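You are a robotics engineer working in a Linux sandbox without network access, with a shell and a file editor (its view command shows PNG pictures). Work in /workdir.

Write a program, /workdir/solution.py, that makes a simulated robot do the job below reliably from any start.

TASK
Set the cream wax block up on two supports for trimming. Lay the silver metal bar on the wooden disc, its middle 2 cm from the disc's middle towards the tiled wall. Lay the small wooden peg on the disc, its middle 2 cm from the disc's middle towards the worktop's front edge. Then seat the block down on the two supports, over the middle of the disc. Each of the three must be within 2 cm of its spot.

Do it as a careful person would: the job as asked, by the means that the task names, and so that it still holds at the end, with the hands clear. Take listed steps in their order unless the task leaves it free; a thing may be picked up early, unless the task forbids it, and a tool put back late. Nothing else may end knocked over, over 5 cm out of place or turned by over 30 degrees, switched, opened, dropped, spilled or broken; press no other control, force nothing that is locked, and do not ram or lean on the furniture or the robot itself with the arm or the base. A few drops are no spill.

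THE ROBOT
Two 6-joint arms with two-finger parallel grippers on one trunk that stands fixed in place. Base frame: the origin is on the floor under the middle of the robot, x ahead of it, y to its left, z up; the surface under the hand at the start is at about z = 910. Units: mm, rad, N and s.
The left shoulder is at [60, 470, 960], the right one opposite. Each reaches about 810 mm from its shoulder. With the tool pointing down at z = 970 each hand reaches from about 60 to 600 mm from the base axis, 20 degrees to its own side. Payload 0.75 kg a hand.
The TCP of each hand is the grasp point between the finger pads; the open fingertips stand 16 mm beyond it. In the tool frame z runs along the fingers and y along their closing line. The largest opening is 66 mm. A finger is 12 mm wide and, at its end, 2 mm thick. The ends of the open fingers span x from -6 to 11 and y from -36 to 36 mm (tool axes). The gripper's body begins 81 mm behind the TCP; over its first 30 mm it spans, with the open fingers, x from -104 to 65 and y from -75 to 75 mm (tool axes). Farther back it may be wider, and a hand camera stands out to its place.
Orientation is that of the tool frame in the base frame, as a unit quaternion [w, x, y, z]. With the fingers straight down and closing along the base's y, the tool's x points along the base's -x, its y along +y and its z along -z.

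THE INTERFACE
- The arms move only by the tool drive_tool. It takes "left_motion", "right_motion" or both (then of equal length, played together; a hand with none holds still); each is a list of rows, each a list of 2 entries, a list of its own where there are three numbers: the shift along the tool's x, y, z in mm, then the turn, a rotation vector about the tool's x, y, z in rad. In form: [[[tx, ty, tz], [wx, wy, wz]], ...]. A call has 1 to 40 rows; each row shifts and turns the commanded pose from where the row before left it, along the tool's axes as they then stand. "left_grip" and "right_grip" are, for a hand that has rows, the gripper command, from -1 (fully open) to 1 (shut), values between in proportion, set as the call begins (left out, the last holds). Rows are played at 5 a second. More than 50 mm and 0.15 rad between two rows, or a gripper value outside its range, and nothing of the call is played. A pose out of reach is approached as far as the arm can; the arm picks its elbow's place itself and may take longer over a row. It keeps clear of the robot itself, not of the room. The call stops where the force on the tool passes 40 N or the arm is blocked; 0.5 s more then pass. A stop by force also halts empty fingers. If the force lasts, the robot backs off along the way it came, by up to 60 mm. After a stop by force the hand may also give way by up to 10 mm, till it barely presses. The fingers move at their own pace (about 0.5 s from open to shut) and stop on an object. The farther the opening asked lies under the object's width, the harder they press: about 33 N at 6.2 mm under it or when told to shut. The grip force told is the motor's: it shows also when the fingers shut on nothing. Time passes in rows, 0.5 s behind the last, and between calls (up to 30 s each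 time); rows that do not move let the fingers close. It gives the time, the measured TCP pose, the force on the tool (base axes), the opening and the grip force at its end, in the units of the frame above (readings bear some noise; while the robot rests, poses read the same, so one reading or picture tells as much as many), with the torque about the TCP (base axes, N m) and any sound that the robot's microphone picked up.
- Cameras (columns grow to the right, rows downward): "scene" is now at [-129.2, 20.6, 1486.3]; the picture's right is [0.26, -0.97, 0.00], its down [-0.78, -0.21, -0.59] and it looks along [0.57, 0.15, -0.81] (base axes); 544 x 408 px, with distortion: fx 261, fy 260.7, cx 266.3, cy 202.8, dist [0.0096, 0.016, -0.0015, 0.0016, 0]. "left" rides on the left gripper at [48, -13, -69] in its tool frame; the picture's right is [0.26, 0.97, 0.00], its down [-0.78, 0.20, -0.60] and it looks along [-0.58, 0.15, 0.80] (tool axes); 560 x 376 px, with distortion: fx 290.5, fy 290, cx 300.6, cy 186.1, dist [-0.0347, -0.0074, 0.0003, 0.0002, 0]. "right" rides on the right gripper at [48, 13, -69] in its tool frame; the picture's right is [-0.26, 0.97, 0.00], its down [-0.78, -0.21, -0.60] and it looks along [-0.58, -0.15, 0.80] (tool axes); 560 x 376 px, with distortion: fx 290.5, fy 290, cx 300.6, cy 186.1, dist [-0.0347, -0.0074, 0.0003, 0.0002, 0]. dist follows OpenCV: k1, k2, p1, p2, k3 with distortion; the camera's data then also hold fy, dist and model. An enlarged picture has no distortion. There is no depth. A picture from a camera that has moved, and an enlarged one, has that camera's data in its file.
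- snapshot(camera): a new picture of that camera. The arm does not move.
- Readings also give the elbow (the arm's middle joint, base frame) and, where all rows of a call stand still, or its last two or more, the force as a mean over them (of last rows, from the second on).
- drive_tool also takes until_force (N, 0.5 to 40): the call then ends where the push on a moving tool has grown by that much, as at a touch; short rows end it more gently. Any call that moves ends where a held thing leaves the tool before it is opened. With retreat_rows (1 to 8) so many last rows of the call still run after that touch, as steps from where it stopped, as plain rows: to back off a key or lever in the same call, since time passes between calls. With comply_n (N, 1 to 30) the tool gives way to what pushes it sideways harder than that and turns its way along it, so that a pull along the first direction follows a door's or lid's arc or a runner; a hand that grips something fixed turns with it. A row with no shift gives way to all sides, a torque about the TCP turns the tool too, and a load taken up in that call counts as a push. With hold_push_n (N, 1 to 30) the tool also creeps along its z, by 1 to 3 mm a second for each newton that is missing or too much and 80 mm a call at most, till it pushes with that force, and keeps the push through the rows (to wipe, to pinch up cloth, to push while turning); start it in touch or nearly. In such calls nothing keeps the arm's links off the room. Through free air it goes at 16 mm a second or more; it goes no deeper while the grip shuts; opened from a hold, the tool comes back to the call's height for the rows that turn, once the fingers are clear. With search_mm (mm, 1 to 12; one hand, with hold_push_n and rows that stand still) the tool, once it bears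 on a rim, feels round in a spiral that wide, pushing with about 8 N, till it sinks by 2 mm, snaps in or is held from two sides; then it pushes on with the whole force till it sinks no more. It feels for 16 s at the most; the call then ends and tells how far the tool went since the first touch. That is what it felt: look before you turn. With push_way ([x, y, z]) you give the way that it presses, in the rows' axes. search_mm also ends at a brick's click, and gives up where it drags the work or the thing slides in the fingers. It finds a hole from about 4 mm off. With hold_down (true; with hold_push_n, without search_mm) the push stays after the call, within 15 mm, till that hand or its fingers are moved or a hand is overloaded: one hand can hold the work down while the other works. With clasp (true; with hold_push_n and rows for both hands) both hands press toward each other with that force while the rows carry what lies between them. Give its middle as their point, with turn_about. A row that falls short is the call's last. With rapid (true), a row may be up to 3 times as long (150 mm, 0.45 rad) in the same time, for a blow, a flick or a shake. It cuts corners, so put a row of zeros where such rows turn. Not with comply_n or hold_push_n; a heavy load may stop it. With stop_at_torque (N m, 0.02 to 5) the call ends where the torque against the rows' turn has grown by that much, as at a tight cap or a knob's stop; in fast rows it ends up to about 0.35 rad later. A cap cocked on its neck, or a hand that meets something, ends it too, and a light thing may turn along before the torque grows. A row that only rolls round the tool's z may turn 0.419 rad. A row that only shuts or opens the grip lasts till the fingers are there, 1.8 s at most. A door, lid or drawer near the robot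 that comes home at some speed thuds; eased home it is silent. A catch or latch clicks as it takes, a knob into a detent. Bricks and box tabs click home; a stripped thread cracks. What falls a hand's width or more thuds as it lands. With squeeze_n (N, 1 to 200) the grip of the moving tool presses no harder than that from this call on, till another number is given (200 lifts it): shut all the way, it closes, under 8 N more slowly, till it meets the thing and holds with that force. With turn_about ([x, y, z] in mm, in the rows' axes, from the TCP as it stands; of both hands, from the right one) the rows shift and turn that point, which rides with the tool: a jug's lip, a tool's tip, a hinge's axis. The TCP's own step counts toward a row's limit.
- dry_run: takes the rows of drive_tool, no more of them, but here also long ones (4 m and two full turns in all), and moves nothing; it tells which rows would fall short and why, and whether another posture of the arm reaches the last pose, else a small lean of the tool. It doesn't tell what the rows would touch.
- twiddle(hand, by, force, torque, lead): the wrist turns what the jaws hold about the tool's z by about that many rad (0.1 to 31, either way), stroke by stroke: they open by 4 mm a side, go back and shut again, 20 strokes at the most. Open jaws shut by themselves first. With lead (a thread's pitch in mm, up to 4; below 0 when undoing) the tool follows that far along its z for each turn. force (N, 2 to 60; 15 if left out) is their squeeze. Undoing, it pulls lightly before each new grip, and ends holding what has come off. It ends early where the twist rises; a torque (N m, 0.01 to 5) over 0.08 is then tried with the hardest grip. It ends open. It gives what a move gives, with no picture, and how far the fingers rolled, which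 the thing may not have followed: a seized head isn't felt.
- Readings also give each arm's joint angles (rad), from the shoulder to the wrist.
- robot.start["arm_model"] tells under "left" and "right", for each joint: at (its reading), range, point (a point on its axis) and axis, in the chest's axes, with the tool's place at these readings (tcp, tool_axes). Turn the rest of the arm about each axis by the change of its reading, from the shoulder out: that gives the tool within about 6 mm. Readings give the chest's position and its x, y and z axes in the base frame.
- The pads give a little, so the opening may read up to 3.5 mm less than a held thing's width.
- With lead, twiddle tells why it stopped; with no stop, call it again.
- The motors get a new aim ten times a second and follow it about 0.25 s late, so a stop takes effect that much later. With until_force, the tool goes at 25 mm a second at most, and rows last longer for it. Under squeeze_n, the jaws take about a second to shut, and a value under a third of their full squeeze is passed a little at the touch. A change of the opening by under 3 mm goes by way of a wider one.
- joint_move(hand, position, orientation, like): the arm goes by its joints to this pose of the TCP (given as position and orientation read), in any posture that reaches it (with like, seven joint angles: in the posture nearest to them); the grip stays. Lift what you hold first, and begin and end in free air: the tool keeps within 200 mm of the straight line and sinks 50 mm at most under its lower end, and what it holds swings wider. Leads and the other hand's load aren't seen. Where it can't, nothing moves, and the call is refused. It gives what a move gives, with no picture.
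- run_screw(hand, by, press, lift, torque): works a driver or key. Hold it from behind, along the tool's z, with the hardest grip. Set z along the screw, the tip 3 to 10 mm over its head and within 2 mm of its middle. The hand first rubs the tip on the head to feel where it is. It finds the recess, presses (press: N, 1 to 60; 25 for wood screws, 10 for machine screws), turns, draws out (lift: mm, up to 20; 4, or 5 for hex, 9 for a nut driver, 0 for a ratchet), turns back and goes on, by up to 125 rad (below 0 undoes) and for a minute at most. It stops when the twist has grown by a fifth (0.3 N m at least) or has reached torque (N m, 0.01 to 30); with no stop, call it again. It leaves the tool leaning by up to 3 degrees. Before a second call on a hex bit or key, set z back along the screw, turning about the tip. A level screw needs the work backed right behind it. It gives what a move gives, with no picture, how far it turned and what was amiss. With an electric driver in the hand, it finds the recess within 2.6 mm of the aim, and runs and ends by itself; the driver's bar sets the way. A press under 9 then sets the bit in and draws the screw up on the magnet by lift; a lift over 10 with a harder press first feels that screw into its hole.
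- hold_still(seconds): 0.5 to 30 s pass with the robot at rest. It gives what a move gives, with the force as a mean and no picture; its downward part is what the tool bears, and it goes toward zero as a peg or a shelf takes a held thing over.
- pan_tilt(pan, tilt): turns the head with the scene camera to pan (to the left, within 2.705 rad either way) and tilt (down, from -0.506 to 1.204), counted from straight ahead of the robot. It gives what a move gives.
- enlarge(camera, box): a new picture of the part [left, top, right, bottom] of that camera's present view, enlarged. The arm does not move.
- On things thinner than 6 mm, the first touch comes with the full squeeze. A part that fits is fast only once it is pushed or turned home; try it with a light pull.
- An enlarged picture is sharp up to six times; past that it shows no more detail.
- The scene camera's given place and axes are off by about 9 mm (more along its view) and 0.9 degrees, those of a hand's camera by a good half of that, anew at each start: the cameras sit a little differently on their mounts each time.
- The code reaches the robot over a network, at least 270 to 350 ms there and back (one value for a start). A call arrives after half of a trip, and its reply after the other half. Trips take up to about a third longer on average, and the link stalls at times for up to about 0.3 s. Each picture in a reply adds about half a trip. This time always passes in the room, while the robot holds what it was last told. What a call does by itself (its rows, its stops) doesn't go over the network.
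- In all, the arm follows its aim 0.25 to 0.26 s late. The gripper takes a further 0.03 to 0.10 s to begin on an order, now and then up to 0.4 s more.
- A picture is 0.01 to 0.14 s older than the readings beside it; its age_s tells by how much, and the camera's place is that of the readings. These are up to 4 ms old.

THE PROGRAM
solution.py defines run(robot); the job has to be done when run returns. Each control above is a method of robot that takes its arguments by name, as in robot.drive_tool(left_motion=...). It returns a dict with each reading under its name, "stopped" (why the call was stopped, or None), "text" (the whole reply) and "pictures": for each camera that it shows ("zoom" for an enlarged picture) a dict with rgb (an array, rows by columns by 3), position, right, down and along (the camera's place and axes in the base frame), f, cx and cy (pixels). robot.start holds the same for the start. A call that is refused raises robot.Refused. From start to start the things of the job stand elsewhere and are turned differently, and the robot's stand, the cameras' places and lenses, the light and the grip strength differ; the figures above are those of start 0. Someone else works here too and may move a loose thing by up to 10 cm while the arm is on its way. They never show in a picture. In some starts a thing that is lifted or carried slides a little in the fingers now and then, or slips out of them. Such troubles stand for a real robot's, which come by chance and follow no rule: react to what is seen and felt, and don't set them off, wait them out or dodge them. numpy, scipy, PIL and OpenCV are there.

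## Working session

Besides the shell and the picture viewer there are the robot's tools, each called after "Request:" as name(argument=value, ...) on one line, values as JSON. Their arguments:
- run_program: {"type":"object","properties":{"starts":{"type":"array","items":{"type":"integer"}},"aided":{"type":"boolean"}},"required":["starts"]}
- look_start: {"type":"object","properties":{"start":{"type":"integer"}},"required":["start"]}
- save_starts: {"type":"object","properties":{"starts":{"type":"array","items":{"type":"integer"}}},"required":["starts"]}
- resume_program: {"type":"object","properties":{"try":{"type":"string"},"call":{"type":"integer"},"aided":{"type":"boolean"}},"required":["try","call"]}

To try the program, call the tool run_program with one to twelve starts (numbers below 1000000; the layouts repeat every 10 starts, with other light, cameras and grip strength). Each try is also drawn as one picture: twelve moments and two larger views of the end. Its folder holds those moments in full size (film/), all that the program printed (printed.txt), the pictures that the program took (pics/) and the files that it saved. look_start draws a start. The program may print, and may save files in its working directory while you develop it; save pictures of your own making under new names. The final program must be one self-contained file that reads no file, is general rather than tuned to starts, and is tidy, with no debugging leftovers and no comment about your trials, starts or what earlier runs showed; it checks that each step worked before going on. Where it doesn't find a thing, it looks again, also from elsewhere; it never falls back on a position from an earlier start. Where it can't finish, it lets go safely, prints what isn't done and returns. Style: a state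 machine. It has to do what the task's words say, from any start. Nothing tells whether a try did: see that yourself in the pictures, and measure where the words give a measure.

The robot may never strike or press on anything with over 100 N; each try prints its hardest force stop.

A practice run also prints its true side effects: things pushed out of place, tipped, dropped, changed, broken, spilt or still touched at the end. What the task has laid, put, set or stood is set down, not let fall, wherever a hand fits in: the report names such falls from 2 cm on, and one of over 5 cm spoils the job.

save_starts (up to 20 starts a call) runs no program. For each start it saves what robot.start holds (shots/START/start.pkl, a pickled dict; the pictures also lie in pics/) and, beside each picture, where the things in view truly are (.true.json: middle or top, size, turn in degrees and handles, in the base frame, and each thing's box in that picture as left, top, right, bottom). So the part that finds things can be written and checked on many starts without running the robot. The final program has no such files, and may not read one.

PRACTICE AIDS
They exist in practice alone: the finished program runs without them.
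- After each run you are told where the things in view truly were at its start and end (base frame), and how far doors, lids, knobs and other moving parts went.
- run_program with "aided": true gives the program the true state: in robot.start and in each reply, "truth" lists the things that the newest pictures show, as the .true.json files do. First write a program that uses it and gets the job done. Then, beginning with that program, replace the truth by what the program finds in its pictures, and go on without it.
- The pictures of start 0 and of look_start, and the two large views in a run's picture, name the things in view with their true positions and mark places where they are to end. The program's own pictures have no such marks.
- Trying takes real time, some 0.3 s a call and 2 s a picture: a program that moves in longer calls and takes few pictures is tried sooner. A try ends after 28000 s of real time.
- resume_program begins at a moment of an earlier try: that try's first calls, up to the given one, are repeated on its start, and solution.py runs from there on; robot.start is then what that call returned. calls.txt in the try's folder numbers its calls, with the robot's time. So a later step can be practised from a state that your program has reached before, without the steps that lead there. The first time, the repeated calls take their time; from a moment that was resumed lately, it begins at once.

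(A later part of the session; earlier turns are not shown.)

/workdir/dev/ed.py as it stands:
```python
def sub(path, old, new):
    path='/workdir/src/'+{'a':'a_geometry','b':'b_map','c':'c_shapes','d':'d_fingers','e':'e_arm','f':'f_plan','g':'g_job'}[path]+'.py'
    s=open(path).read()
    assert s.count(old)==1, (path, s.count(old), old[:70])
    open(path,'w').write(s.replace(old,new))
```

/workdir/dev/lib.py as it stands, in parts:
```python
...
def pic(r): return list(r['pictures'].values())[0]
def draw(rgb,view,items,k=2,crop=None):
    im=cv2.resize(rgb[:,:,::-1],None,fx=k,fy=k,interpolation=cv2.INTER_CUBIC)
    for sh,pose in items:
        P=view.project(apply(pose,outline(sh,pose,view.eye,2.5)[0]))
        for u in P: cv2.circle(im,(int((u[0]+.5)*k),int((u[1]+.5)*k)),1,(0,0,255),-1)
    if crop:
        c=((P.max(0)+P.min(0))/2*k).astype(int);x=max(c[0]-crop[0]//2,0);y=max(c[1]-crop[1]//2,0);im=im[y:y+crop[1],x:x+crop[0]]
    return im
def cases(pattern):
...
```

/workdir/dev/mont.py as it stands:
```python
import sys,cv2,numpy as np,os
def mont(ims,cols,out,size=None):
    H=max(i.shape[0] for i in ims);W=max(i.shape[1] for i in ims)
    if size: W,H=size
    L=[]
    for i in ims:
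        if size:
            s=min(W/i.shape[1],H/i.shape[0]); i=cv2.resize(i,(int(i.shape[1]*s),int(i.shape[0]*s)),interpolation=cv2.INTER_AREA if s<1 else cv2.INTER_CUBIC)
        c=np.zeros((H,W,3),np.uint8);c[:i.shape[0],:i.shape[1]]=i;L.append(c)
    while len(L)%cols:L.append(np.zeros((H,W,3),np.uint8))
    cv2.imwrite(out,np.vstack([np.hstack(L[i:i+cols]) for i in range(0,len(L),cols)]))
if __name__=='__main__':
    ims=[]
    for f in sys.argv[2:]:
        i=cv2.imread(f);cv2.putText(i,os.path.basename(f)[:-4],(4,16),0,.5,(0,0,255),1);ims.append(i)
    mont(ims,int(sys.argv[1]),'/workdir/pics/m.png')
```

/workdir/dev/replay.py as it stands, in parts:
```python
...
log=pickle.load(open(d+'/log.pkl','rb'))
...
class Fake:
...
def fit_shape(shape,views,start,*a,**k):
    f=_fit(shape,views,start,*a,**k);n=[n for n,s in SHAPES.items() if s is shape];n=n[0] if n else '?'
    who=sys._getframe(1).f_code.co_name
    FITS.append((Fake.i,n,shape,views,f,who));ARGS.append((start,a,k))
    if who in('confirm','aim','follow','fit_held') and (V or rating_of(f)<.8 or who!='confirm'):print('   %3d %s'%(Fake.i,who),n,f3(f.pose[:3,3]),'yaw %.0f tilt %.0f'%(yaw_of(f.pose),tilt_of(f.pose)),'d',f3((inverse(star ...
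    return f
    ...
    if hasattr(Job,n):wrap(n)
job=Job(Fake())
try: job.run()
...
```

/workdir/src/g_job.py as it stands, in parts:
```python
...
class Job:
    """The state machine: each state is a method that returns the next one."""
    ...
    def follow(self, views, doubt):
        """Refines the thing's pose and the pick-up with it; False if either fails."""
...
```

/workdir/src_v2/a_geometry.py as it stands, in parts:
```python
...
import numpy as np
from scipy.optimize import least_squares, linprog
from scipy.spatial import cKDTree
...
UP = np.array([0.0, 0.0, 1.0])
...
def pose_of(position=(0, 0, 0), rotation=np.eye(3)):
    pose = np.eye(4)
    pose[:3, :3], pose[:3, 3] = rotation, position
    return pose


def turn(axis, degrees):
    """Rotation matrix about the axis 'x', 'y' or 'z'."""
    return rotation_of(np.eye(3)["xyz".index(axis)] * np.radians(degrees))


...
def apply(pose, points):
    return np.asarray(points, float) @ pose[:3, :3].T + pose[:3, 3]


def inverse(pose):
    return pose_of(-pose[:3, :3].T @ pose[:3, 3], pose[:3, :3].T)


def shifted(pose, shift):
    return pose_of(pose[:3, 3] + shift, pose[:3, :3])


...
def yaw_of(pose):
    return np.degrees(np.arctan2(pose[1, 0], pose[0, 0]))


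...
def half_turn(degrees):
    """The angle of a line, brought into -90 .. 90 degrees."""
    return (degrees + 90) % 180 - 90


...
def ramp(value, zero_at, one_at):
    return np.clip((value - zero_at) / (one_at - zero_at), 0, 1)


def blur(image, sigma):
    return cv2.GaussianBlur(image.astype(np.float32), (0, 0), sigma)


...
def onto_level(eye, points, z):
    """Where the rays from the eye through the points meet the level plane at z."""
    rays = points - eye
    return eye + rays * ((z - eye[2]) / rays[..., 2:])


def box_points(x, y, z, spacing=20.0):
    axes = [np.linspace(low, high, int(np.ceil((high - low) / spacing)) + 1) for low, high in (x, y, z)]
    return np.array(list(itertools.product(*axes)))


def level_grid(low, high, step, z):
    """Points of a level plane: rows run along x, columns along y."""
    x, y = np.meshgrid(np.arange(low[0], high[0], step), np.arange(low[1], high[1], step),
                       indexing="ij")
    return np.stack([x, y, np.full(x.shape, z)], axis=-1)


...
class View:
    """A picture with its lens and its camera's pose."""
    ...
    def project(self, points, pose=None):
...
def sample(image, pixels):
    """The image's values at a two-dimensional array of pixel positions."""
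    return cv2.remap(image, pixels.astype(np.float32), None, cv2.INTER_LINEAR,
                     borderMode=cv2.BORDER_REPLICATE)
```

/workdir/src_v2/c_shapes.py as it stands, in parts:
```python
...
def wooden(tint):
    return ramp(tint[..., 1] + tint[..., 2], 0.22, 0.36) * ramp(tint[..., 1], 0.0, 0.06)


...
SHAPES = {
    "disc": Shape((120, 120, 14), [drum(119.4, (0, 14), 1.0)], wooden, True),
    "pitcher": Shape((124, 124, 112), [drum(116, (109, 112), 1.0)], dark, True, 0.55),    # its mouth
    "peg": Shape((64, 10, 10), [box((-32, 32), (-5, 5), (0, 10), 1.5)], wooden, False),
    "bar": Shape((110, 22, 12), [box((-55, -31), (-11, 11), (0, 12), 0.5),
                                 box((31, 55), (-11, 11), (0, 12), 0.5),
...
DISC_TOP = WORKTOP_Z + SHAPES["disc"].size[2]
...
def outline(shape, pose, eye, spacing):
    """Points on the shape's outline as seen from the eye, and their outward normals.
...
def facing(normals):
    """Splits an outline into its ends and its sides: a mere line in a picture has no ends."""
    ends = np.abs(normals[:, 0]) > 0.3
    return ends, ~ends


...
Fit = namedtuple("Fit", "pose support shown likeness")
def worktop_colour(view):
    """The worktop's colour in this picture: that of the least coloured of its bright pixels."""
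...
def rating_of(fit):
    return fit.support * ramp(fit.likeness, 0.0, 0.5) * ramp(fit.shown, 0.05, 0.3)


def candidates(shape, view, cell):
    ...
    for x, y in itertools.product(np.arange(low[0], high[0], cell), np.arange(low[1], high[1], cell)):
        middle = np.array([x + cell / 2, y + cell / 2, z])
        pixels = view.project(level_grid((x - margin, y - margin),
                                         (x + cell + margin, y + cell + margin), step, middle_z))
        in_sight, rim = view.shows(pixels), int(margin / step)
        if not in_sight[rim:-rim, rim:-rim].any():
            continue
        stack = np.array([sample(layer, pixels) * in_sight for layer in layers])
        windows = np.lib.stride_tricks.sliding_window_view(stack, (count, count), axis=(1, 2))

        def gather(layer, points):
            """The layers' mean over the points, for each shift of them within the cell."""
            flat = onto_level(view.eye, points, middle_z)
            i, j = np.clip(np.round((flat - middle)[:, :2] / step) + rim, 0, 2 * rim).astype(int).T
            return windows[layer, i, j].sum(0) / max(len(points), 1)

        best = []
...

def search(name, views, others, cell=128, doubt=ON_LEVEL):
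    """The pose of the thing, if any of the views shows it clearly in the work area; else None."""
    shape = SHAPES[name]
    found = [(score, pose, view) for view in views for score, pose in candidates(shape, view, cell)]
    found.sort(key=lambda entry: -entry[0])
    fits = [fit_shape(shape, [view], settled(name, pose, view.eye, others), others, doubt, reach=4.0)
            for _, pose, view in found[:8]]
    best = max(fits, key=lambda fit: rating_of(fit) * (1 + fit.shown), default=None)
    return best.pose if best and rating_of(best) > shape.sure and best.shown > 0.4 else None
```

View /workdir/pics/m.png

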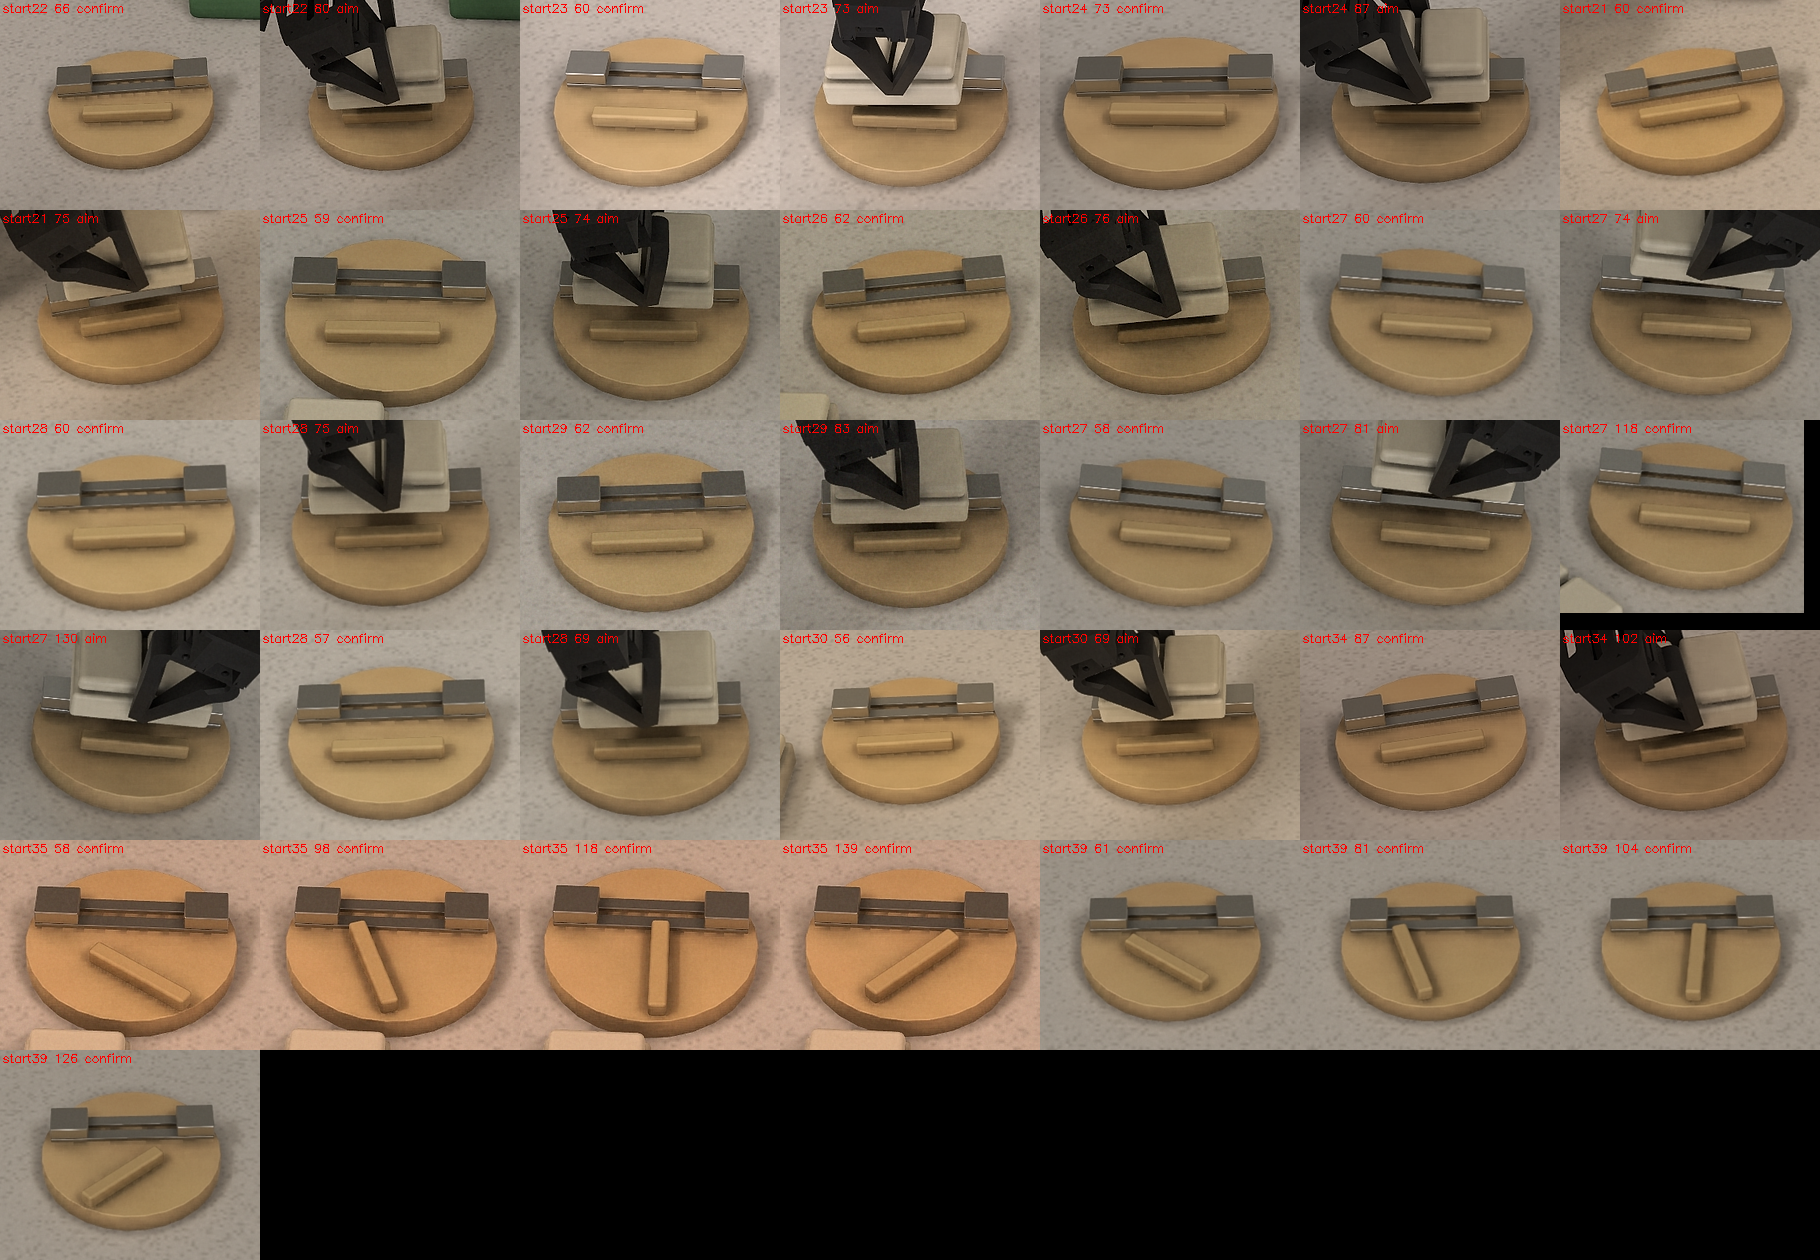

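```bash
cd /workdir && cat > dev/t12.py <<'E'
from lib import *
data=pickle.load(open('/workdir/dev/pegs.pkl','rb'))
def mk(dd):
    v=View.__new__(View);v.__dict__.update(dd);return v
def peg_on_disc(view, disc, others, P):
    length,width,height=SHAPES['peg'].size
    middle=disc[:3,3]*[1,1,0]+UP*(DISC_TOP+height)
    grid=level_grid(middle-100,middle+100.5,1.0,middle[2])
    pixels=view.project(grid)
    light=sample(view.colour[...,0],pixels)
    wood=sample(wooden(view.colour-worktop_colour(view)).astype(np.float32),pixels)
    windows=np.lib.stride_tricks.sliding_window_view(light,(101,101))
    wwin=np.lib.stride_tricks.sliding_window_view(wood,(101,101))
    res=[]
    for yaw in range(0,180,3):
        R=turn('z',yaw)
        def at(points,w=windows):
            i,j,_=np.round(points@R.T+100).astype(int).T
            return w[i,j]
        sc=[]
        for s in(-1,1):
            side=box_points((-29,29),(s*width/2,)*2,(0,0),3)
            end=box_points((s*length/2,)*2,(-3,3),(0,0),1.5)
            for pts,out in((side,np.array([0,s,0])),(end,np.array([s,0,0]))):
                d=at(pts-P['i']*out)-at(pts+P['o']*out)
                sc.append((ramp(d,P['lo'],P['hi'])*at(pts-P['i']*out,wwin)).mean(0))
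        score=np.prod(sc,0)**.25
        res.append(score)
    res=np.array(res)
    r=np.hypot(*np.mgrid[-50:51,-50:51])<=50
    res=res*r
    res=np.array([blur(x,0.7) for x in res])
    k,i,j=np.unravel_index(res.argmax(),res.shape)
    pose=pose_of(middle+[i-50,j-50,-height],turn('z',3*k))
    X,Y=np.mgrid[-50:51,-50:51];loc=apply(inverse(pose),np.stack([X+middle[0],Y+middle[1],X*0],-1))
    far=(np.abs(loc[...,1])>4)|(np.abs(loc[...,0])>6)
    dk=np.abs(half_turn(3*np.arange(60)-3*k))>12
    m=far[None]|dk[:,None,None]
    return pose,res.max(),(res*m).max()
if __name__=='__main__':
  for P in [dict(i=2,o=2.5,lo=0,hi=.1),dict(i=1.5,o=2,lo=0,hi=.15),dict(i=2,o=2.5,lo=0,hi=.2),dict(i=2.5,o=3,lo=0.01,hi=.1)][:int(sys.argv[1])]:
    ims=[];S=[]
    for d,i,who,rgb,vd,disc,oth in data:
        v=mk(vd);t=time.time();pose,s,s2=peg_on_disc(v,disc,oth,P);t=time.time()-t
        o=inverse(oth['peg'])@pose
        S.append((s,s2))
        if len(sys.argv)>2:print(d,i,who,'%.2f %.2f'%(s,s2),o[:2,3],'%.0f'%half_turn(yaw_of(o)),'t%.1f'%t)
        ims.append(draw(rgb,v,[(SHAPES['peg'],pose)],1,(200,130)))
    S=np.array(S);print(P,np.percentile(S[:,0],[0,10,50])*100,np.percentile(S[:,1],[50,90,100])*100,np.sort(S[:,0]-S[:,1])[:5]*100)
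  mont(ims,8,'/workdir/pics/m.png')
E
cd dev && python3 t12.py 4; python3 t12.py 1 v
```

```text
Traceback (most recent call last):
  File "/workdir/dev/t12.py", line 44, in <module>
    v=mk(vd);t=time.time();pose,s,s2=peg_on_disc(v,disc,oth,P);t=time.time()-t
                                     ~~~~~~~~~~~^^^^^^^^^^^^^^
  File "/workdir/dev/t12.py", line 25, in peg_on_disc
    d=at(pts-P['i']*out)-at(pts+P['o']*out)
      ~~^^^^^^^^^^^^^^^^
  File "/workdir/dev/t12.py", line 19, in at
    return w[i,j]
           ~^^^^^
IndexError: index 103 is out of bounds for axis 0 with size 101
Traceback (most recent call last):
  File "/workdir/dev/t12.py", line 44, in <module>
    v=mk(vd);t=time.time();pose,s,s2=peg_on_disc(v,disc,oth,P);t=time.time()-t
                                     ~~~~~~~~~~~^^^^^^^^^^^^^^
  File "/workdir/dev/t12.py", line 25, in peg_on_disc
    d=at(pts-P['i']*out)-at(pts+P['o']*out)
      ~~^^^^^^^^^^^^^^^^
  File "/workdir/dev/t12.py", line 19, in at
    return w[i,j]
           ~^^^^^
IndexError: index 103 is out of bounds for axis 0 with size 101
```

View /workdir/pics/m.png

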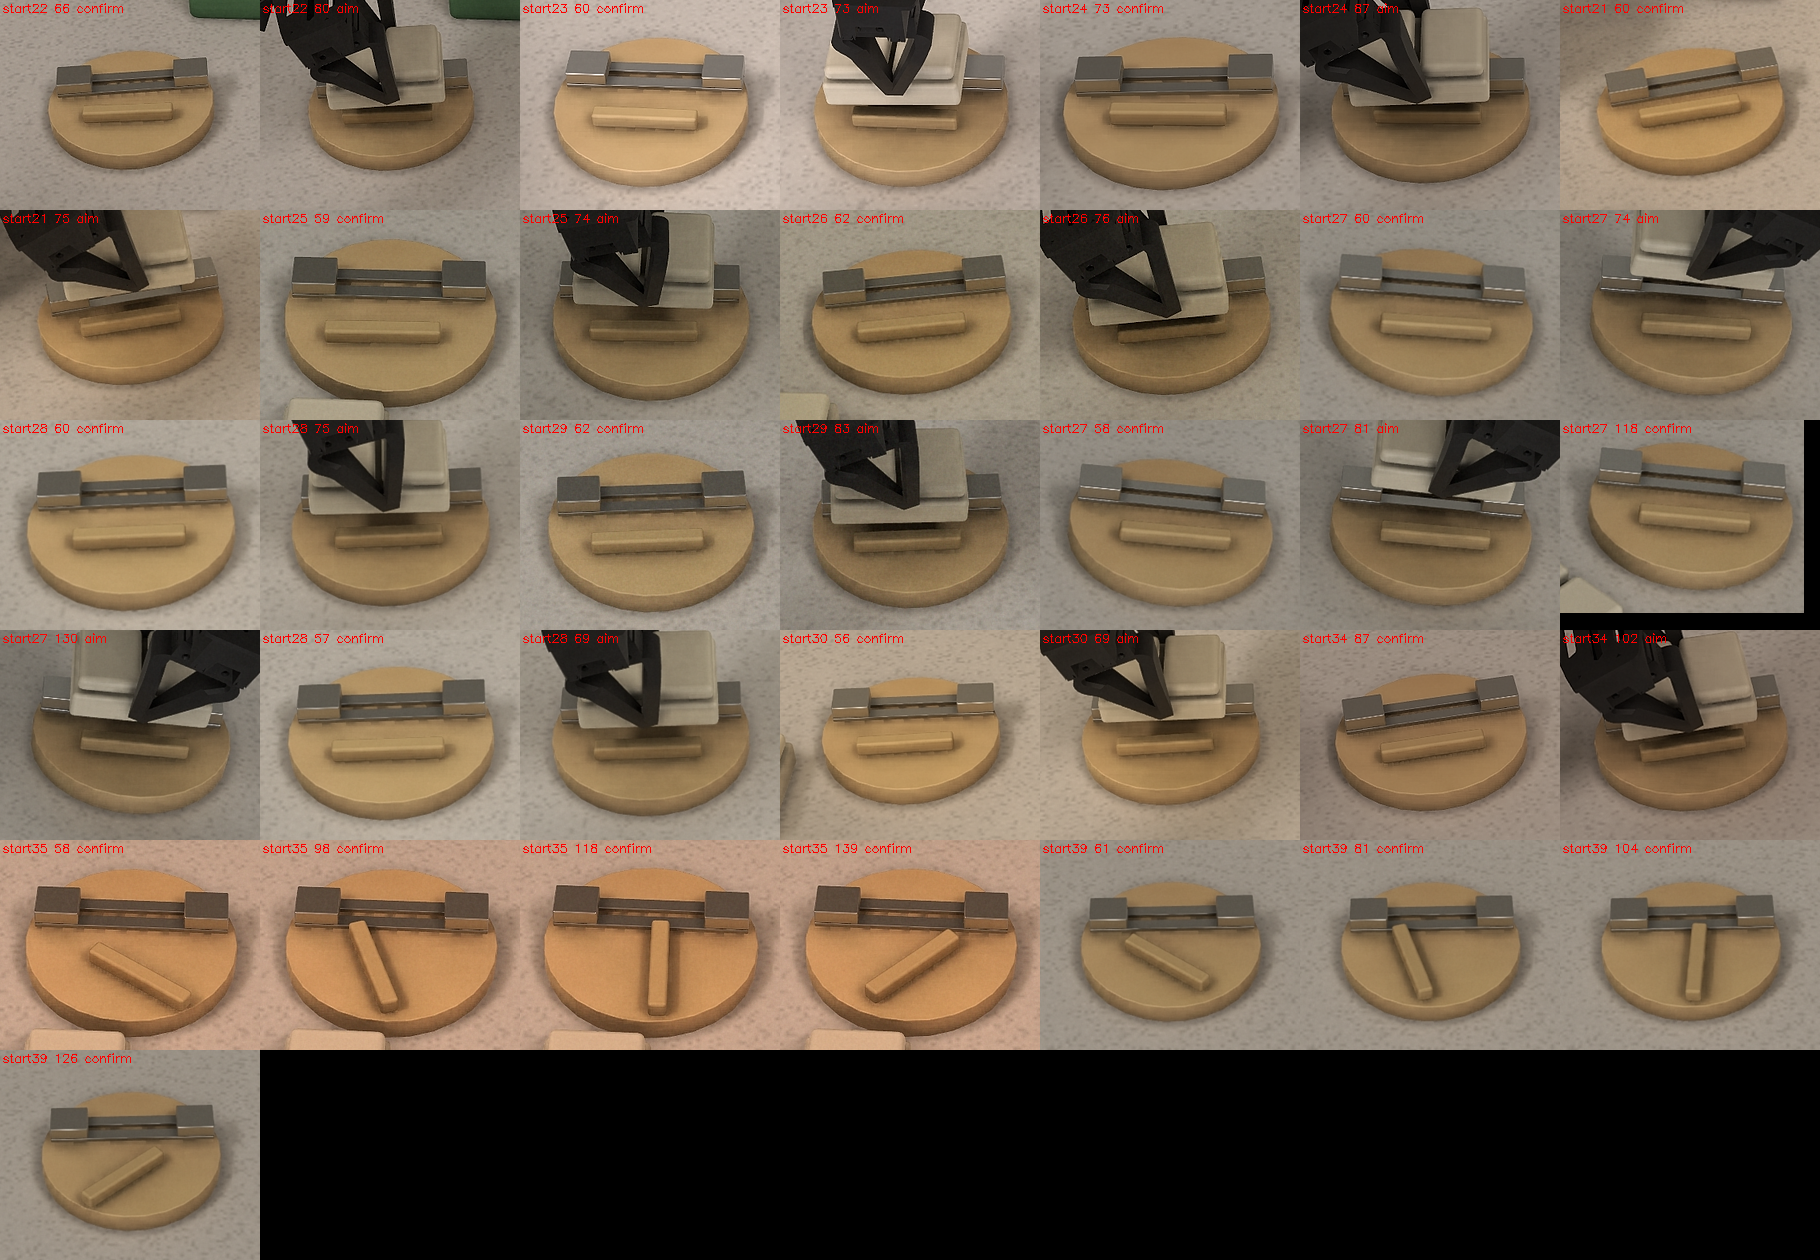

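```bash
cd /workdir/dev && sed -i 's/points@R.T+100/points@R.T+50/' t12.py && python3 t12.py 4; python3 t12.py 1 v
```

```text
{'i': 2, 'o': 2.5, 'lo': 0, 'hi': 0.1} [55.71 65.77 87.22] [68.06 75.95 81.89] [0.26 0.53 0.91 1.06 1.78]
{'i': 1.5, 'o': 2, 'lo': 0, 'hi': 0.15} [45.67 52.16 72.42] [54.82 62.73 72.61] [0.2  0.25 0.43 0.46 0.6 ]
{'i': 2, 'o': 2.5, 'lo': 0, 'hi': 0.2} [43.07 49.93 66.48] [52.07 60.36 65.5 ] [0.55 0.75 1.13 1.15 1.43]
{'i': 2.5, 'o': 3, 'lo': 0.01, 'hi': 0.1} [55.79 66.95 88.46] [69.52 78.57 85.78] [0.08 0.12 0.25 0.3  0.59]
007_start22 66 confirm 0.68 0.65 [ 1.47 -6.32] -7 t0.1
007_start22 80 aim 0.56 0.55 [-10.89 -19.23] 30 t0.1
007_start23 60 confirm 0.79 0.72 [ 1.72 -3.33] 1 t0.1
007_start23 73 aim 0.92 0.74 [ 3.04 -8.85] -1 t0.1
007_start24 73 confirm 0.88 0.71 [ 0.08 -3.99] -2 t0.1
007_start24 87 aim 0.67 0.62 [-22.47  -9.5 ] 10 t0.1
008_start21 60 confirm 0.82 0.75 [-0.76 -1.02] -5 t0.1
008_start21 75 aim 0.88 0.79 [-0.46 -4.37] -7 t0.1
008_start25 59 confirm 0.79 0.67 [0.16 3.61] -1 t0.1
008_start25 74 aim 0.82 0.59 [-0.07  3.14] 1 t0.1
008_start26 62 confirm 0.69 0.66 [-27.73  -0.52] -23 t0.1
008_start26 76 aim 0.65 0.64 [-19.34 -12.13] 19 t0.1
008_start27 60 confirm 0.90 0.76 [-0.74 11.66] 5 t0.1
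008_start27 74 aim 0.93 0.76 [-0.01  9.8 ] 4 t0.1
008_start28 60 confirm 0.64 0.64 [28.   -0.42] 18 t0.1
008_start28 75 aim 0.71 0.66 [-20.33  -6.68] 13 t0.1
008_start29 62 confirm 0.72 0.68 [23.38  6.2 ] -11 t0.1
008_start29 83 aim 0.90 0.72 [-0.53 12.22] 0 t0.1
009_start27 58 confirm 0.89 0.75 [-0.97 12.39] 2 t0.1
009_start27 81 aim 0.93 0.75 [1.42 8.58] 3 t0.1
009_start27 118 confirm 0.91 0.82 [ 6.74 -2.25] 12 t0.1
009_start27 130 aim 0.96 0.70 [1.15 1.28] 3 t0.1
009_start28 57 confirm 0.67 0.65 [ 0.27 -5.97] -5 t0.1
009_start28 69 aim 0.77 0.69 [-0.22 -6.1 ] -2 t0.1
009_start30 56 confirm 0.63 0.62 [32.29 -0.69] 21 t0.1
009_start30 69 aim 0.87 0.77 [  2.06 -10.06] -2 t0.1
009_start34 87 confirm 0.71 0.66 [-27.57  -2.14] -16 t0.1
009_start34 102 aim 0.89 0.75 [-1.3  -6.91] -1 t0.1
010_start35 58 confirm 0.74 0.62 [-10.28   3.2 ] -1 t0.1
010_start35 98 confirm 0.97 0.68 [-3.4  0.1] 1 t0.1
010_start35 118 confirm 0.98 0.71 [-2.2   0.19] -0 t0.1
010_start35 139 confirm 0.97 0.67 [ 0.3  -3.12] -0 t0.1
010_start39 61 confirm 0.99 0.62 [-1.51  2.78] -1 t0.1
010_start39 81 confirm 0.99 0.68 [-3.13  0.59] 1 t0.1
010_start39 104 confirm 0.97 0.66 [-2.88 -0.08] 0 t0.1
010_start39 126 confirm 0.93 0.66 [-8.64 -1.99] 3 t0.1
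{'i': 2, 'o': 2.5, 'lo': 0, 'hi': 0.1} [55.71 65.77 87.22] [68.06 75.95 81.89] [0.26 0.53 0.91 1.06 1.78]
```

```bash
cd /workdir/dev && cat > t13.py <<'E'
from t12 import *
ims=[]
for d,i,who,rgb,vd,disc,oth in data:
    v=mk(vd);p=oth['peg']
    g=level_grid((-28,-48),(28,48),.5,10.)
    g=g[::-1,::-1][...,[1,0,2]]*[1,-1,1]
    if p[1,0]<0: p=p@pose_of(rotation=turn('z',180))
    c=sample(v.colour,v.project(apply(p,g)))
    L=c[...,0]-np.median(c[...,0])
    im=np.clip(140+L*330,0,255).astype(np.uint8)
    ims.append(np.dstack([im]*3))
mont(ims,8,'/workdir/pics/m.png')
E
python3 t13.py
```

```text
(no output)
```

View /workdir/pics/m.png

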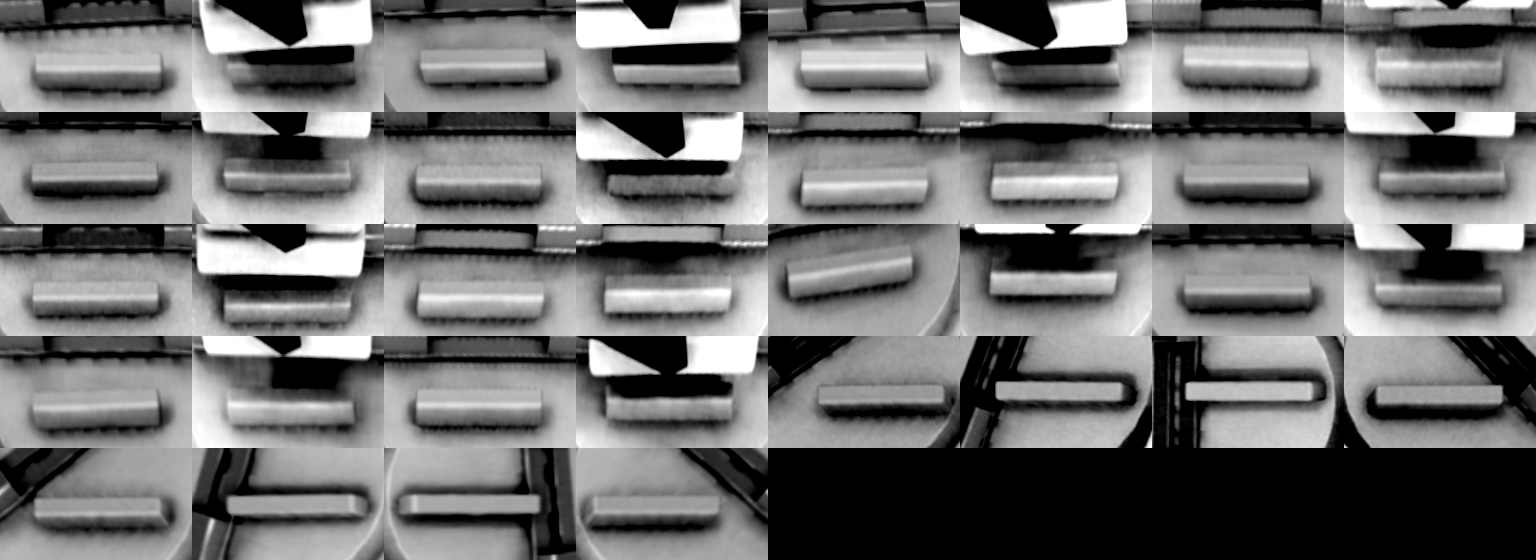

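```bash
cd /workdir/dev && cat > t14.py <<'E'
from lib import *
data=pickle.load(open('/workdir/dev/pegs.pkl','rb'))
def mk(dd):
    v=View.__new__(View);v.__dict__.update(dd);return v
def peg_on_disc(view, disc, others, P):
    shape=SHAPES['peg']
    length,width,height=shape.size
    middle=disc[:3,3]*[1,1,0]+UP*(DISC_TOP+height)
    grid=level_grid(middle-105,middle+105.5,1.0,middle[2])
    pixels=view.project(grid)
    tint=sample(view.colour,pixels)-worktop_colour(view)
    layers=np.array([tint[...,0],wooden(tint)],np.float32)
    windows=np.lib.stride_tricks.sliding_window_view(layers,(101,101),axis=(1,2))
    res=[]
    for yaw in range(0,180,3):
        pose=pose_of(middle-UP*height,turn('z',yaw))
        def at(points):
            i,j,_=np.round(onto_level(view.eye,apply(pose,points),middle[2])-middle+55).astype(int).T
            return windows[:,i,j]
        pts,nor=outline(shape,pose,view.eye,2.0)
        top=np.clip(pts,shape.parts[0].core.min(0),shape.parts[0].core.max(0))*[1,1,0]+UP*height
        (l_top,wood),(l_rim,_),(l_out,_)=at(top),at(pts+P['o']*nor),at(pts+P['f']*nor)
        a=ramp(l_top-l_rim,P['lo'],P['hi']);b=ramp(l_out-l_rim,P['lo'],P['hi'])
        s=wood*(a*(P['w']+(1-P['w'])*b))
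        e=nor[:,0]
        res.append((s[e>.3].mean(0)*s[e<-.3].mean(0))**.25*s[abs(e)<=.3].mean(0)**.5)
    res=np.array(res)
    r=np.hypot(*np.mgrid[-50:51,-50:51])<=50
    res=res*r
    res=np.array([blur(x,0.7) for x in res])
    k,i,j=np.unravel_index(res.argmax(),res.shape)
    pose=pose_of(middle+[i-50,j-50,-height],turn('z',3*k))
    X,Y=np.mgrid[-50:51,-50:51];loc=apply(inverse(pose),np.stack([X+middle[0],Y+middle[1],X*0],-1))
    far=(np.abs(loc[...,1])>5)|(np.abs(loc[...,0])>6)
    dk=np.abs(half_turn(3*np.arange(60)-3*k))>12
    m=far[None]|dk[:,None,None]
    return pose,res.max(),(res*m).max()
if __name__=='__main__':
  neg=[]
  for d,i,n,who,views,start,a,f in cases('*'):
    if who in('confirm',) and n=='disc' and 'peg' in a[0] and a[0]['peg'][2,3]<920: neg.append((views()[0],f[0]))
  for P in eval(sys.argv[1]):
    ims=[];S=[]
    for d,i,who,rgb,vd,disc,oth in data:
        v=mk(vd);t=time.time();pose,s,s2=peg_on_disc(v,disc,oth,P);t=time.time()-t
        o=inverse(oth['peg'])@pose
        if who=='confirm':S.append((s,s2))
        if len(sys.argv)>2:print(d,i,who,'%.2f %.2f'%(s,s2),pose[:2,3],o[:2,3],'%.0f'%half_turn(yaw_of(o)),'t%.1f'%t)
        ims.append(draw(rgb,v,[(SHAPES['peg'],pose)],1,(200,130)))
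    S=np.array(S);print(P,np.percentile(S[:,0],[0,10,50])*100,np.percentile(S[:,1],[50,90,100])*100,np.sort(S[:,0]-S[:,1])[:5]*100,'neg',np.percentile([peg_on_disc(v,dd,{},P)[1] for v,dd in neg],[50,100])*100)
  mont(ims,8,'/workdir/pics/m.png')
E
python3 t14.py "[dict(o=o,f=f,lo=lo,hi=hi,w=w) for o in(.5,1.2) for f in (7,) for lo,hi in((0,.1),(.02,.2)) for w in(0,.5,1)]"
```

```text
{'o': 0.5, 'f': 7, 'lo': 0, 'hi': 0.1, 'w': 0} [56.04 58.45 62.83] [52.92 57.71 60.65] [1.51 1.69 2.2  2.61 5.49] neg [29.27 31.27]
{'o': 0.5, 'f': 7, 'lo': 0, 'hi': 0.1, 'w': 0.5} [66.94 67.71 69.67] [56.02 63.29 67.27] [ 1.    4.98  5.98  9.68 11.74] neg [41.07 47.28]
{'o': 0.5, 'f': 7, 'lo': 0, 'hi': 0.1, 'w': 1} [70.98 72.64 77.18] [62.33 68.74 74.51] [ 3.8   7.65 11.26 12.26 12.27] neg [60.49 62.5 ]
{'o': 0.5, 'f': 7, 'lo': 0.02, 'hi': 0.2, 'w': 0} [38.9  45.94 55.61] [40.09 45.73 51.14] [0.63 1.22 1.31 7.61 8.66] neg [23.45 24.93]
{'o': 0.5, 'f': 7, 'lo': 0.02, 'hi': 0.2, 'w': 0.5} [50.61 53.88 58.65] [45.68 53.07 60.32] [1.92 2.49 3.78 6.83 8.46] neg [35.45 43.54]
{'o': 0.5, 'f': 7, 'lo': 0.02, 'hi': 0.2, 'w': 1} [58.66 60.15 61.82] [58.47 61.01 69.43] [0.54 1.61 1.68 1.83 1.98] neg [58.76 60.02]
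{'o': 1.2, 'f': 7, 'lo': 0, 'hi': 0.1, 'w': 0} [57.02 60.13 62.87] [53.17 61.55 62.69] [0.82 0.92 2.48 2.64 4.29] neg [29.91 35.05]
{'o': 1.2, 'f': 7, 'lo': 0, 'hi': 0.1, 'w': 0.5} [67.27 67.93 70.29] [56.22 67.44 69.49] [2.14 2.49 2.55 4.38 6.18] neg [40.3  50.16]
{'o': 1.2, 'f': 7, 'lo': 0, 'hi': 0.1, 'w': 1} [72.97 73.8  78.95] [67.57 72.76 73.73] [ 3.26  8.92  9.16  9.31 10.04] neg [60.63 62.96]
{'o': 1.2, 'f': 7, 'lo': 0.02, 'hi': 0.2, 'w': 0} [44.91 47.9  53.26] [41.25 48.15 58.67] [1.7  2.4  2.65 3.21 3.86] neg [25.12 28.46]
{'o': 1.2, 'f': 7, 'lo': 0.02, 'hi': 0.2, 'w': 0.5} [50.63 54.73 57.74] [46.21 57.63 63.49] [0.8  1.19 1.97 5.75 7.28] neg [35.34 46.79]
{'o': 1.2, 'f': 7, 'lo': 0.02, 'hi': 0.2, 'w': 1} [58.61 59.39 62.05] [58.96 62.29 69.19] [0.23 0.25 1.34 1.76 1.89] neg [58.86 60.64]
```

```bash
cd /workdir/dev && python3 t14.py "[dict(o=.8,f=7,lo=0,hi=.1,w=0.15)]" v
```

```text
007_start22 66 confirm 0.64 0.54 [571.81 175.07] [ 1.81 -3.34] -1 t0.3
007_start22 80 aim 0.42 0.34 [566.75 149.06] [27.38 -7.86] -3 t0.2
007_start23 60 confirm 0.63 0.43 [462.57 147.81] [ 1.69 -0.33] 1 t0.2
007_start23 73 aim 0.62 0.50 [458.64 147.81] [ 2.08 -4.84] 2 t0.2
007_start24 73 confirm 0.65 0.54 [576.12 162.58] [ 0.16 -2.  ] 1 t0.2
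007_start24 87 aim 0.38 0.37 [567.06 137.63] [ 24.53 -10.53] -11 t0.2
008_start21 60 confirm 0.67 0.61 [621.85 227.12] [-0.41 -0.08] -2 t0.2
008_start21 75 aim 0.82 0.39 [621.9  227.02] [-0.12 -0.26] -1 t0.2
008_start25 59 confirm 0.69 0.50 [422.84  39.23] [0.11 1.61] 2 t0.3
008_start25 74 aim 0.67 0.34 [422.78  39.27] [-0.2   0.15] 1 t0.2
008_start26 62 confirm 0.65 0.53 [558.29 127.5 ] [ 0.33 -2.91] -2 t0.3
008_start26 76 aim 0.38 0.37 [553.4  126.39] [ 0.43 -4.76] 1 t0.3
008_start27 60 confirm 0.66 0.50 [ 549.55 -152.26] [-1.19  5.59] 2 t0.2
008_start27 74 aim 0.60 0.50 [ 549.7 -152.2] [-0.49  2.74] 1 t0.2
008_start28 60 confirm 0.67 0.56 [505.29 106.06] [-0.36 -2.64] 0 t0.2
008_start28 75 aim 0.57 0.32 [505.46 106.03] [1.41 0.34] 1 t0.2
008_start29 62 confirm 0.66 0.51 [465.56  42.69] [0.2  5.36] 1 t0.3
008_start29 83 aim 0.86 0.38 [465.49  42.7 ] [0.17 9.13] 0 t0.2
009_start27 58 confirm 0.64 0.52 [ 553.77 -153.08] [-1.31  5.33] 2 t0.2
009_start27 81 aim 0.63 0.59 [ 553.82 -153.17] [1.06 2.51] 3 t0.2
009_start27 118 confirm 0.66 0.56 [ 553.03 -152.32] [ 7.04 -7.34] 9 t0.2
009_start27 130 aim 0.62 0.43 [ 549.96 -152.15] [ 0.47 -1.81] 3 t0.2
009_start28 57 confirm 0.65 0.54 [508.33 106.11] [ 0.61 -1.98] 1 t0.3
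009_start28 69 aim 0.54 0.37 [507.26 107.13] [-0.75 -1.03] 4 t0.2
009_start30 56 confirm 0.64 0.54 [552.98 178.26] [ 0.71 -4.31] 3 t0.2
009_start30 69 aim 0.59 0.39 [551.99 178.26] [ 1.9  -3.98] 1 t0.2
009_start34 87 confirm 0.65 0.54 [552.7  151.19] [ 0.05 -3.7 ] -1 t0.3
009_start34 102 aim 0.75 0.44 [550.43 151.19] [-1.19 -2.79] -4 t0.3
010_start35 58 confirm 0.61 0.60 [409.61   7.13] [-16.35   1.41] 2 t0.3
010_start35 98 confirm 0.67 0.64 [428.67  30.13] [ 5.74 -1.13] -2 t0.2
010_start35 118 confirm 0.63 0.53 [427.12  13.49] [ 4.8  -0.84] -0 t0.2
010_start35 139 confirm 0.64 0.57 [423.11  17.29] [ 1.01 -1.  ] -0 t0.2
010_start39 61 confirm 0.74 0.54 [451.7   56.93] [-0.37  1.14] -1 t0.2
010_start39 81 confirm 0.65 0.63 [452.87  65.93] [-0.31 -0.43] 1 t0.2
010_start39 104 confirm 0.67 0.60 [458.09  50.74] [ 4.12 -0.07] 0 t0.3
010_start39 126 confirm 0.61 0.57 [448.24  57.65] [-5.8  -0.58] -0 t0.3
{'o': 0.8, 'f': 7, 'lo': 0, 'hi': 0.1, 'w': 0.15} [60.77 63.34 65.07] [53.95 60.78 63.53] [1.7  2.27 3.18 3.42 5.77] neg [32.   39.62]
```

View /workdir/pics/m.png

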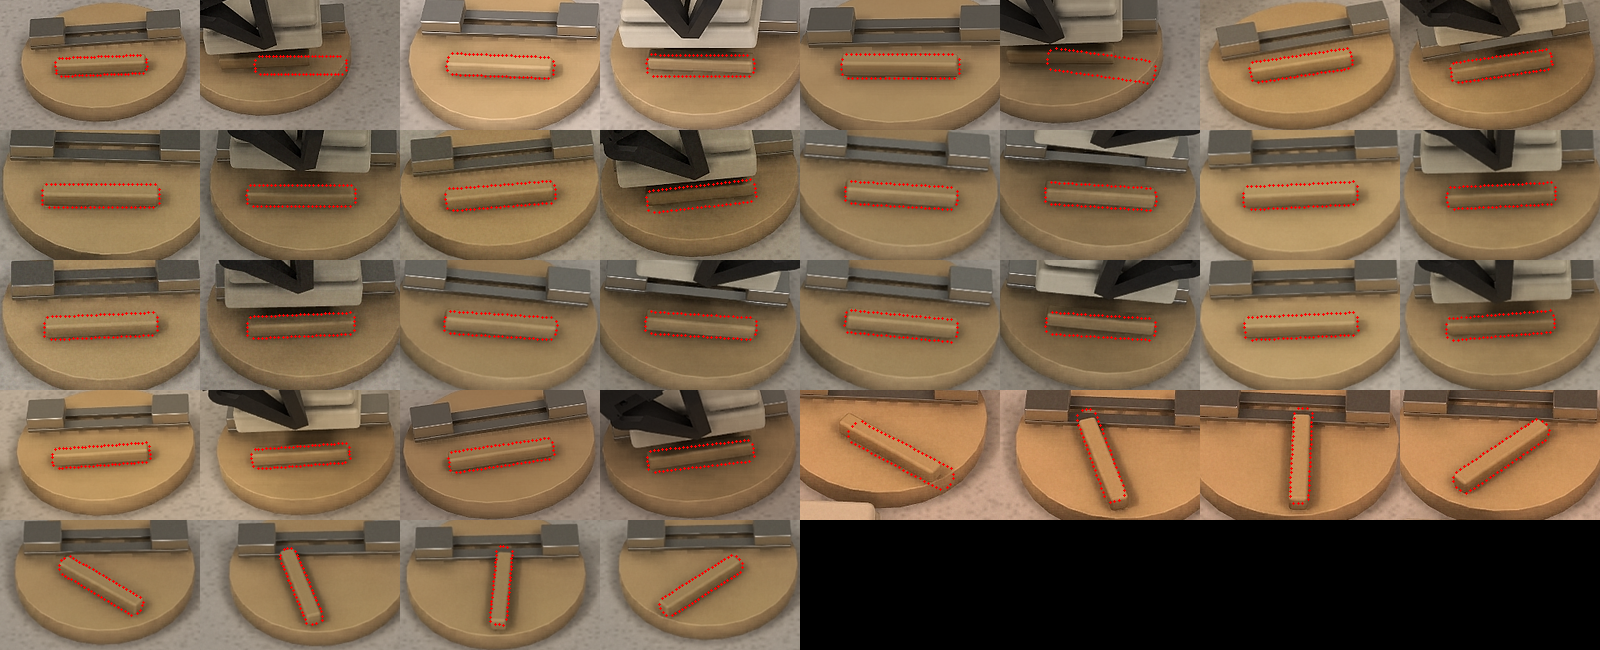

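```bash
cd /workdir && cat > /tmp/e.py <<'E'
from ed import sub
sub('c','''def search(name, views''','''def peg_on_wood(view, near, reach):
    """Finds the peg on the disc, whose colour it shares, by the dark line round its foot."""
    shape, side = SHAPES["peg"], 2 * reach + 1
    core, height, margin = shape.parts[0].core, shape.size[2], 70
    middle = np.array([*near[:2], DISC_TOP + height])
    grid = level_grid(middle - reach - margin, middle + reach + margin + 0.5, 1.0, middle[2])
    tint = sample(view.colour, view.project(grid)) - worktop_colour(view)
    windows = sliding_window_view(np.float32([tint[..., 0], wooden(tint)]), (side, side), axis=(1, 2))

    def gather(points):
        """Brightness and woodenness at the points, for each shift of them within the reach."""
        flat = np.round(onto_level(view.eye, points, middle[2]) - middle)
        i, j, _ = np.clip(flat + margin, 0, 2 * margin).astype(int).T
        return windows[:, i, j]

    fits = []
    for yaw in range(0, 180, 3):
        pose = pose_of(middle - UP * height, turn("z", yaw))
        points, normals = outline(shape, pose, view.eye, 2.0)
        top, wood = gather(apply(pose, np.clip(points, core.min(0), core.max(0)) * [1, 1, 0] + UP * height))
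        rim, beyond = (gather(apply(pose, points + gap * normals))[0] for gap in (0.8, 7.0))
        line = wood * ramp(top - rim, 0, 0.1) * (0.15 + 0.85 * ramp(beyond - rim, 0, 0.1))
        end, other_end, sides = (line[group].sum(0) / max(group.sum(), 1) for group in (
            normals[:, 0] > 0.3, normals[:, 0] < -0.3, facing(normals)[1]))
        score = blur((end * other_end * sides ** 2) ** 0.25, 0.7)
        i, j = np.unravel_index(score.argmax(), score.shape)
        fits.append(Fit(shifted(pose, [i - reach, j - reach, 0]), score[i, j] / 0.8, 1.0, 1.0))
    return max(fits, key=rating_of)


def search(name, views''')
sub('c','np.lib.stride_tricks.sliding_window_view(stack','sliding_window_view(stack')
sub('a','from scipy.optimize','from numpy.lib.stride_tricks import sliding_window_view\nfrom scipy.optimize')
E
PYTHONPATH=dev python3 /tmp/e.py
cat >> dev/replay.py <<'E'
if '-f' in sys.argv: pickle.dump(FOLLOW,open(d+'/follow.pkl','wb'))
E
python3 - <<'E'
s=open('/workdir/dev/replay.py').read()
s=s.replace("job=Job(Fake())","FOLLOW=[];_fo=Job.follow\ndef follow(s,views,doubt):\n    FOLLOW.append((Fake.i,s.name,dict(s.things),[(v.call,v.pose) for v in views]));return _fo(s,views,doubt)\nJob.follow=follow\njob=Job(Fake())")
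open('/workdir/dev/replay.py','w').write(s)
E
for r in 010_start35 010_start39; do python3 dev/replay.py runs/$r -f >/dev/null & done; wait
cd dev; cat > t15.py <<'E'
from lib import *
ims=[]
for d in('010_start35','010_start39'):
    d='/workdir/runs/'+d;log=pickle.load(open(d+'/log.pkl','rb'))
    for i,n,th,vs in pickle.load(open(d+'/follow.pkl','rb')):
        if n=='peg' and th[n][2,3]>920:
            for c,p in vs:
                v=View(pic(log[c][2]));v.pose=p
                f=peg_on_wood(v,th[n][:3,3],20);o=inverse(th[n])@f.pose
                g=fit_shape(SHAPES[n],[v],f.pose,{k:x for k,x in th.items() if k!=n},reach=4.);o2=inverse(f.pose)@g.pose
                print(c,log[c][0],'%.2f'%f.support,o[:2,3],'%.0f'%half_turn(yaw_of(o)),'| %.2f'%rating_of(g),o2[:2,3],'%.0f'%half_turn(yaw_of(o2)))
                ims.append(draw(pic(log[c][2])['rgb'],v,[(SHAPES[n],f.pose)],1,(260,200)))
mont(ims,6,'/workdir/pics/m.png')
E
python3 t15.py
```

```text
60 enlarge 0.39 [ 8.05 12.93] -55 | 0.51 [-0.19  1.41] 3
61 snapshot 0.53 [10.24  1.05] 2 | 0.60 [ 4.46 -1.77] -2
63 snapshot 0.46 [-16.41 -11.44] 26 | 0.53 [-7.09  1.97] 1
100 enlarge 0.84 [ 5.98 -1.13] -2 | 0.89 [ 0.   -1.02] -1
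101 snapshot 0.71 [-2.77 12.74] 1 | 0.64 [1.68 0.39] -1
103 snapshot 0.55 [-14.31 -12.85] -2 | 0.68 [3.97 2.86] 1
120 enlarge 0.68 [-7.95 13.03] -0 | 0.66 [ 2.27 -3.22] 0
121 snapshot 0.64 [ 5.   -0.02] -0 | 0.92 [-0.53 -0.03] 0
123 snapshot 0.72 [-1.  0.] -0 | 0.98 [ 0.84 -0.2 ] 0
63 enlarge 0.46 [10.66 19.65] -58 | 0.31 [1.87 1.29] 0
64 snapshot 0.94 [0.25 1.39] 2 | 0.97 [-1.22 -0.75] -2
66 snapshot 0.71 [-1.15  1.64] 2 | 0.97 [ 0.29 -0.83] -2
83 enlarge 0.68 [-0.94  0.34] 1 | 0.86 [-0.14  0.01] -1
84 snapshot 0.73 [0. 0.] 1 | 1.00 [-1.03  0.25] -0
86 snapshot 0.65 [-0.94  0.34] 1 | 0.93 [0.76 0.31] -2
106 enlarge 0.56 [-10.02  13.99] -3 | 0.55 [-1.88 -0.55] 4
107 snapshot 0.75 [0. 0.] 0 | 0.99 [ 0.25 -0.13] 0
109 snapshot 0.60 [-1. -0.] 0 | 0.88 [ 2.22 -0.07] -1
```

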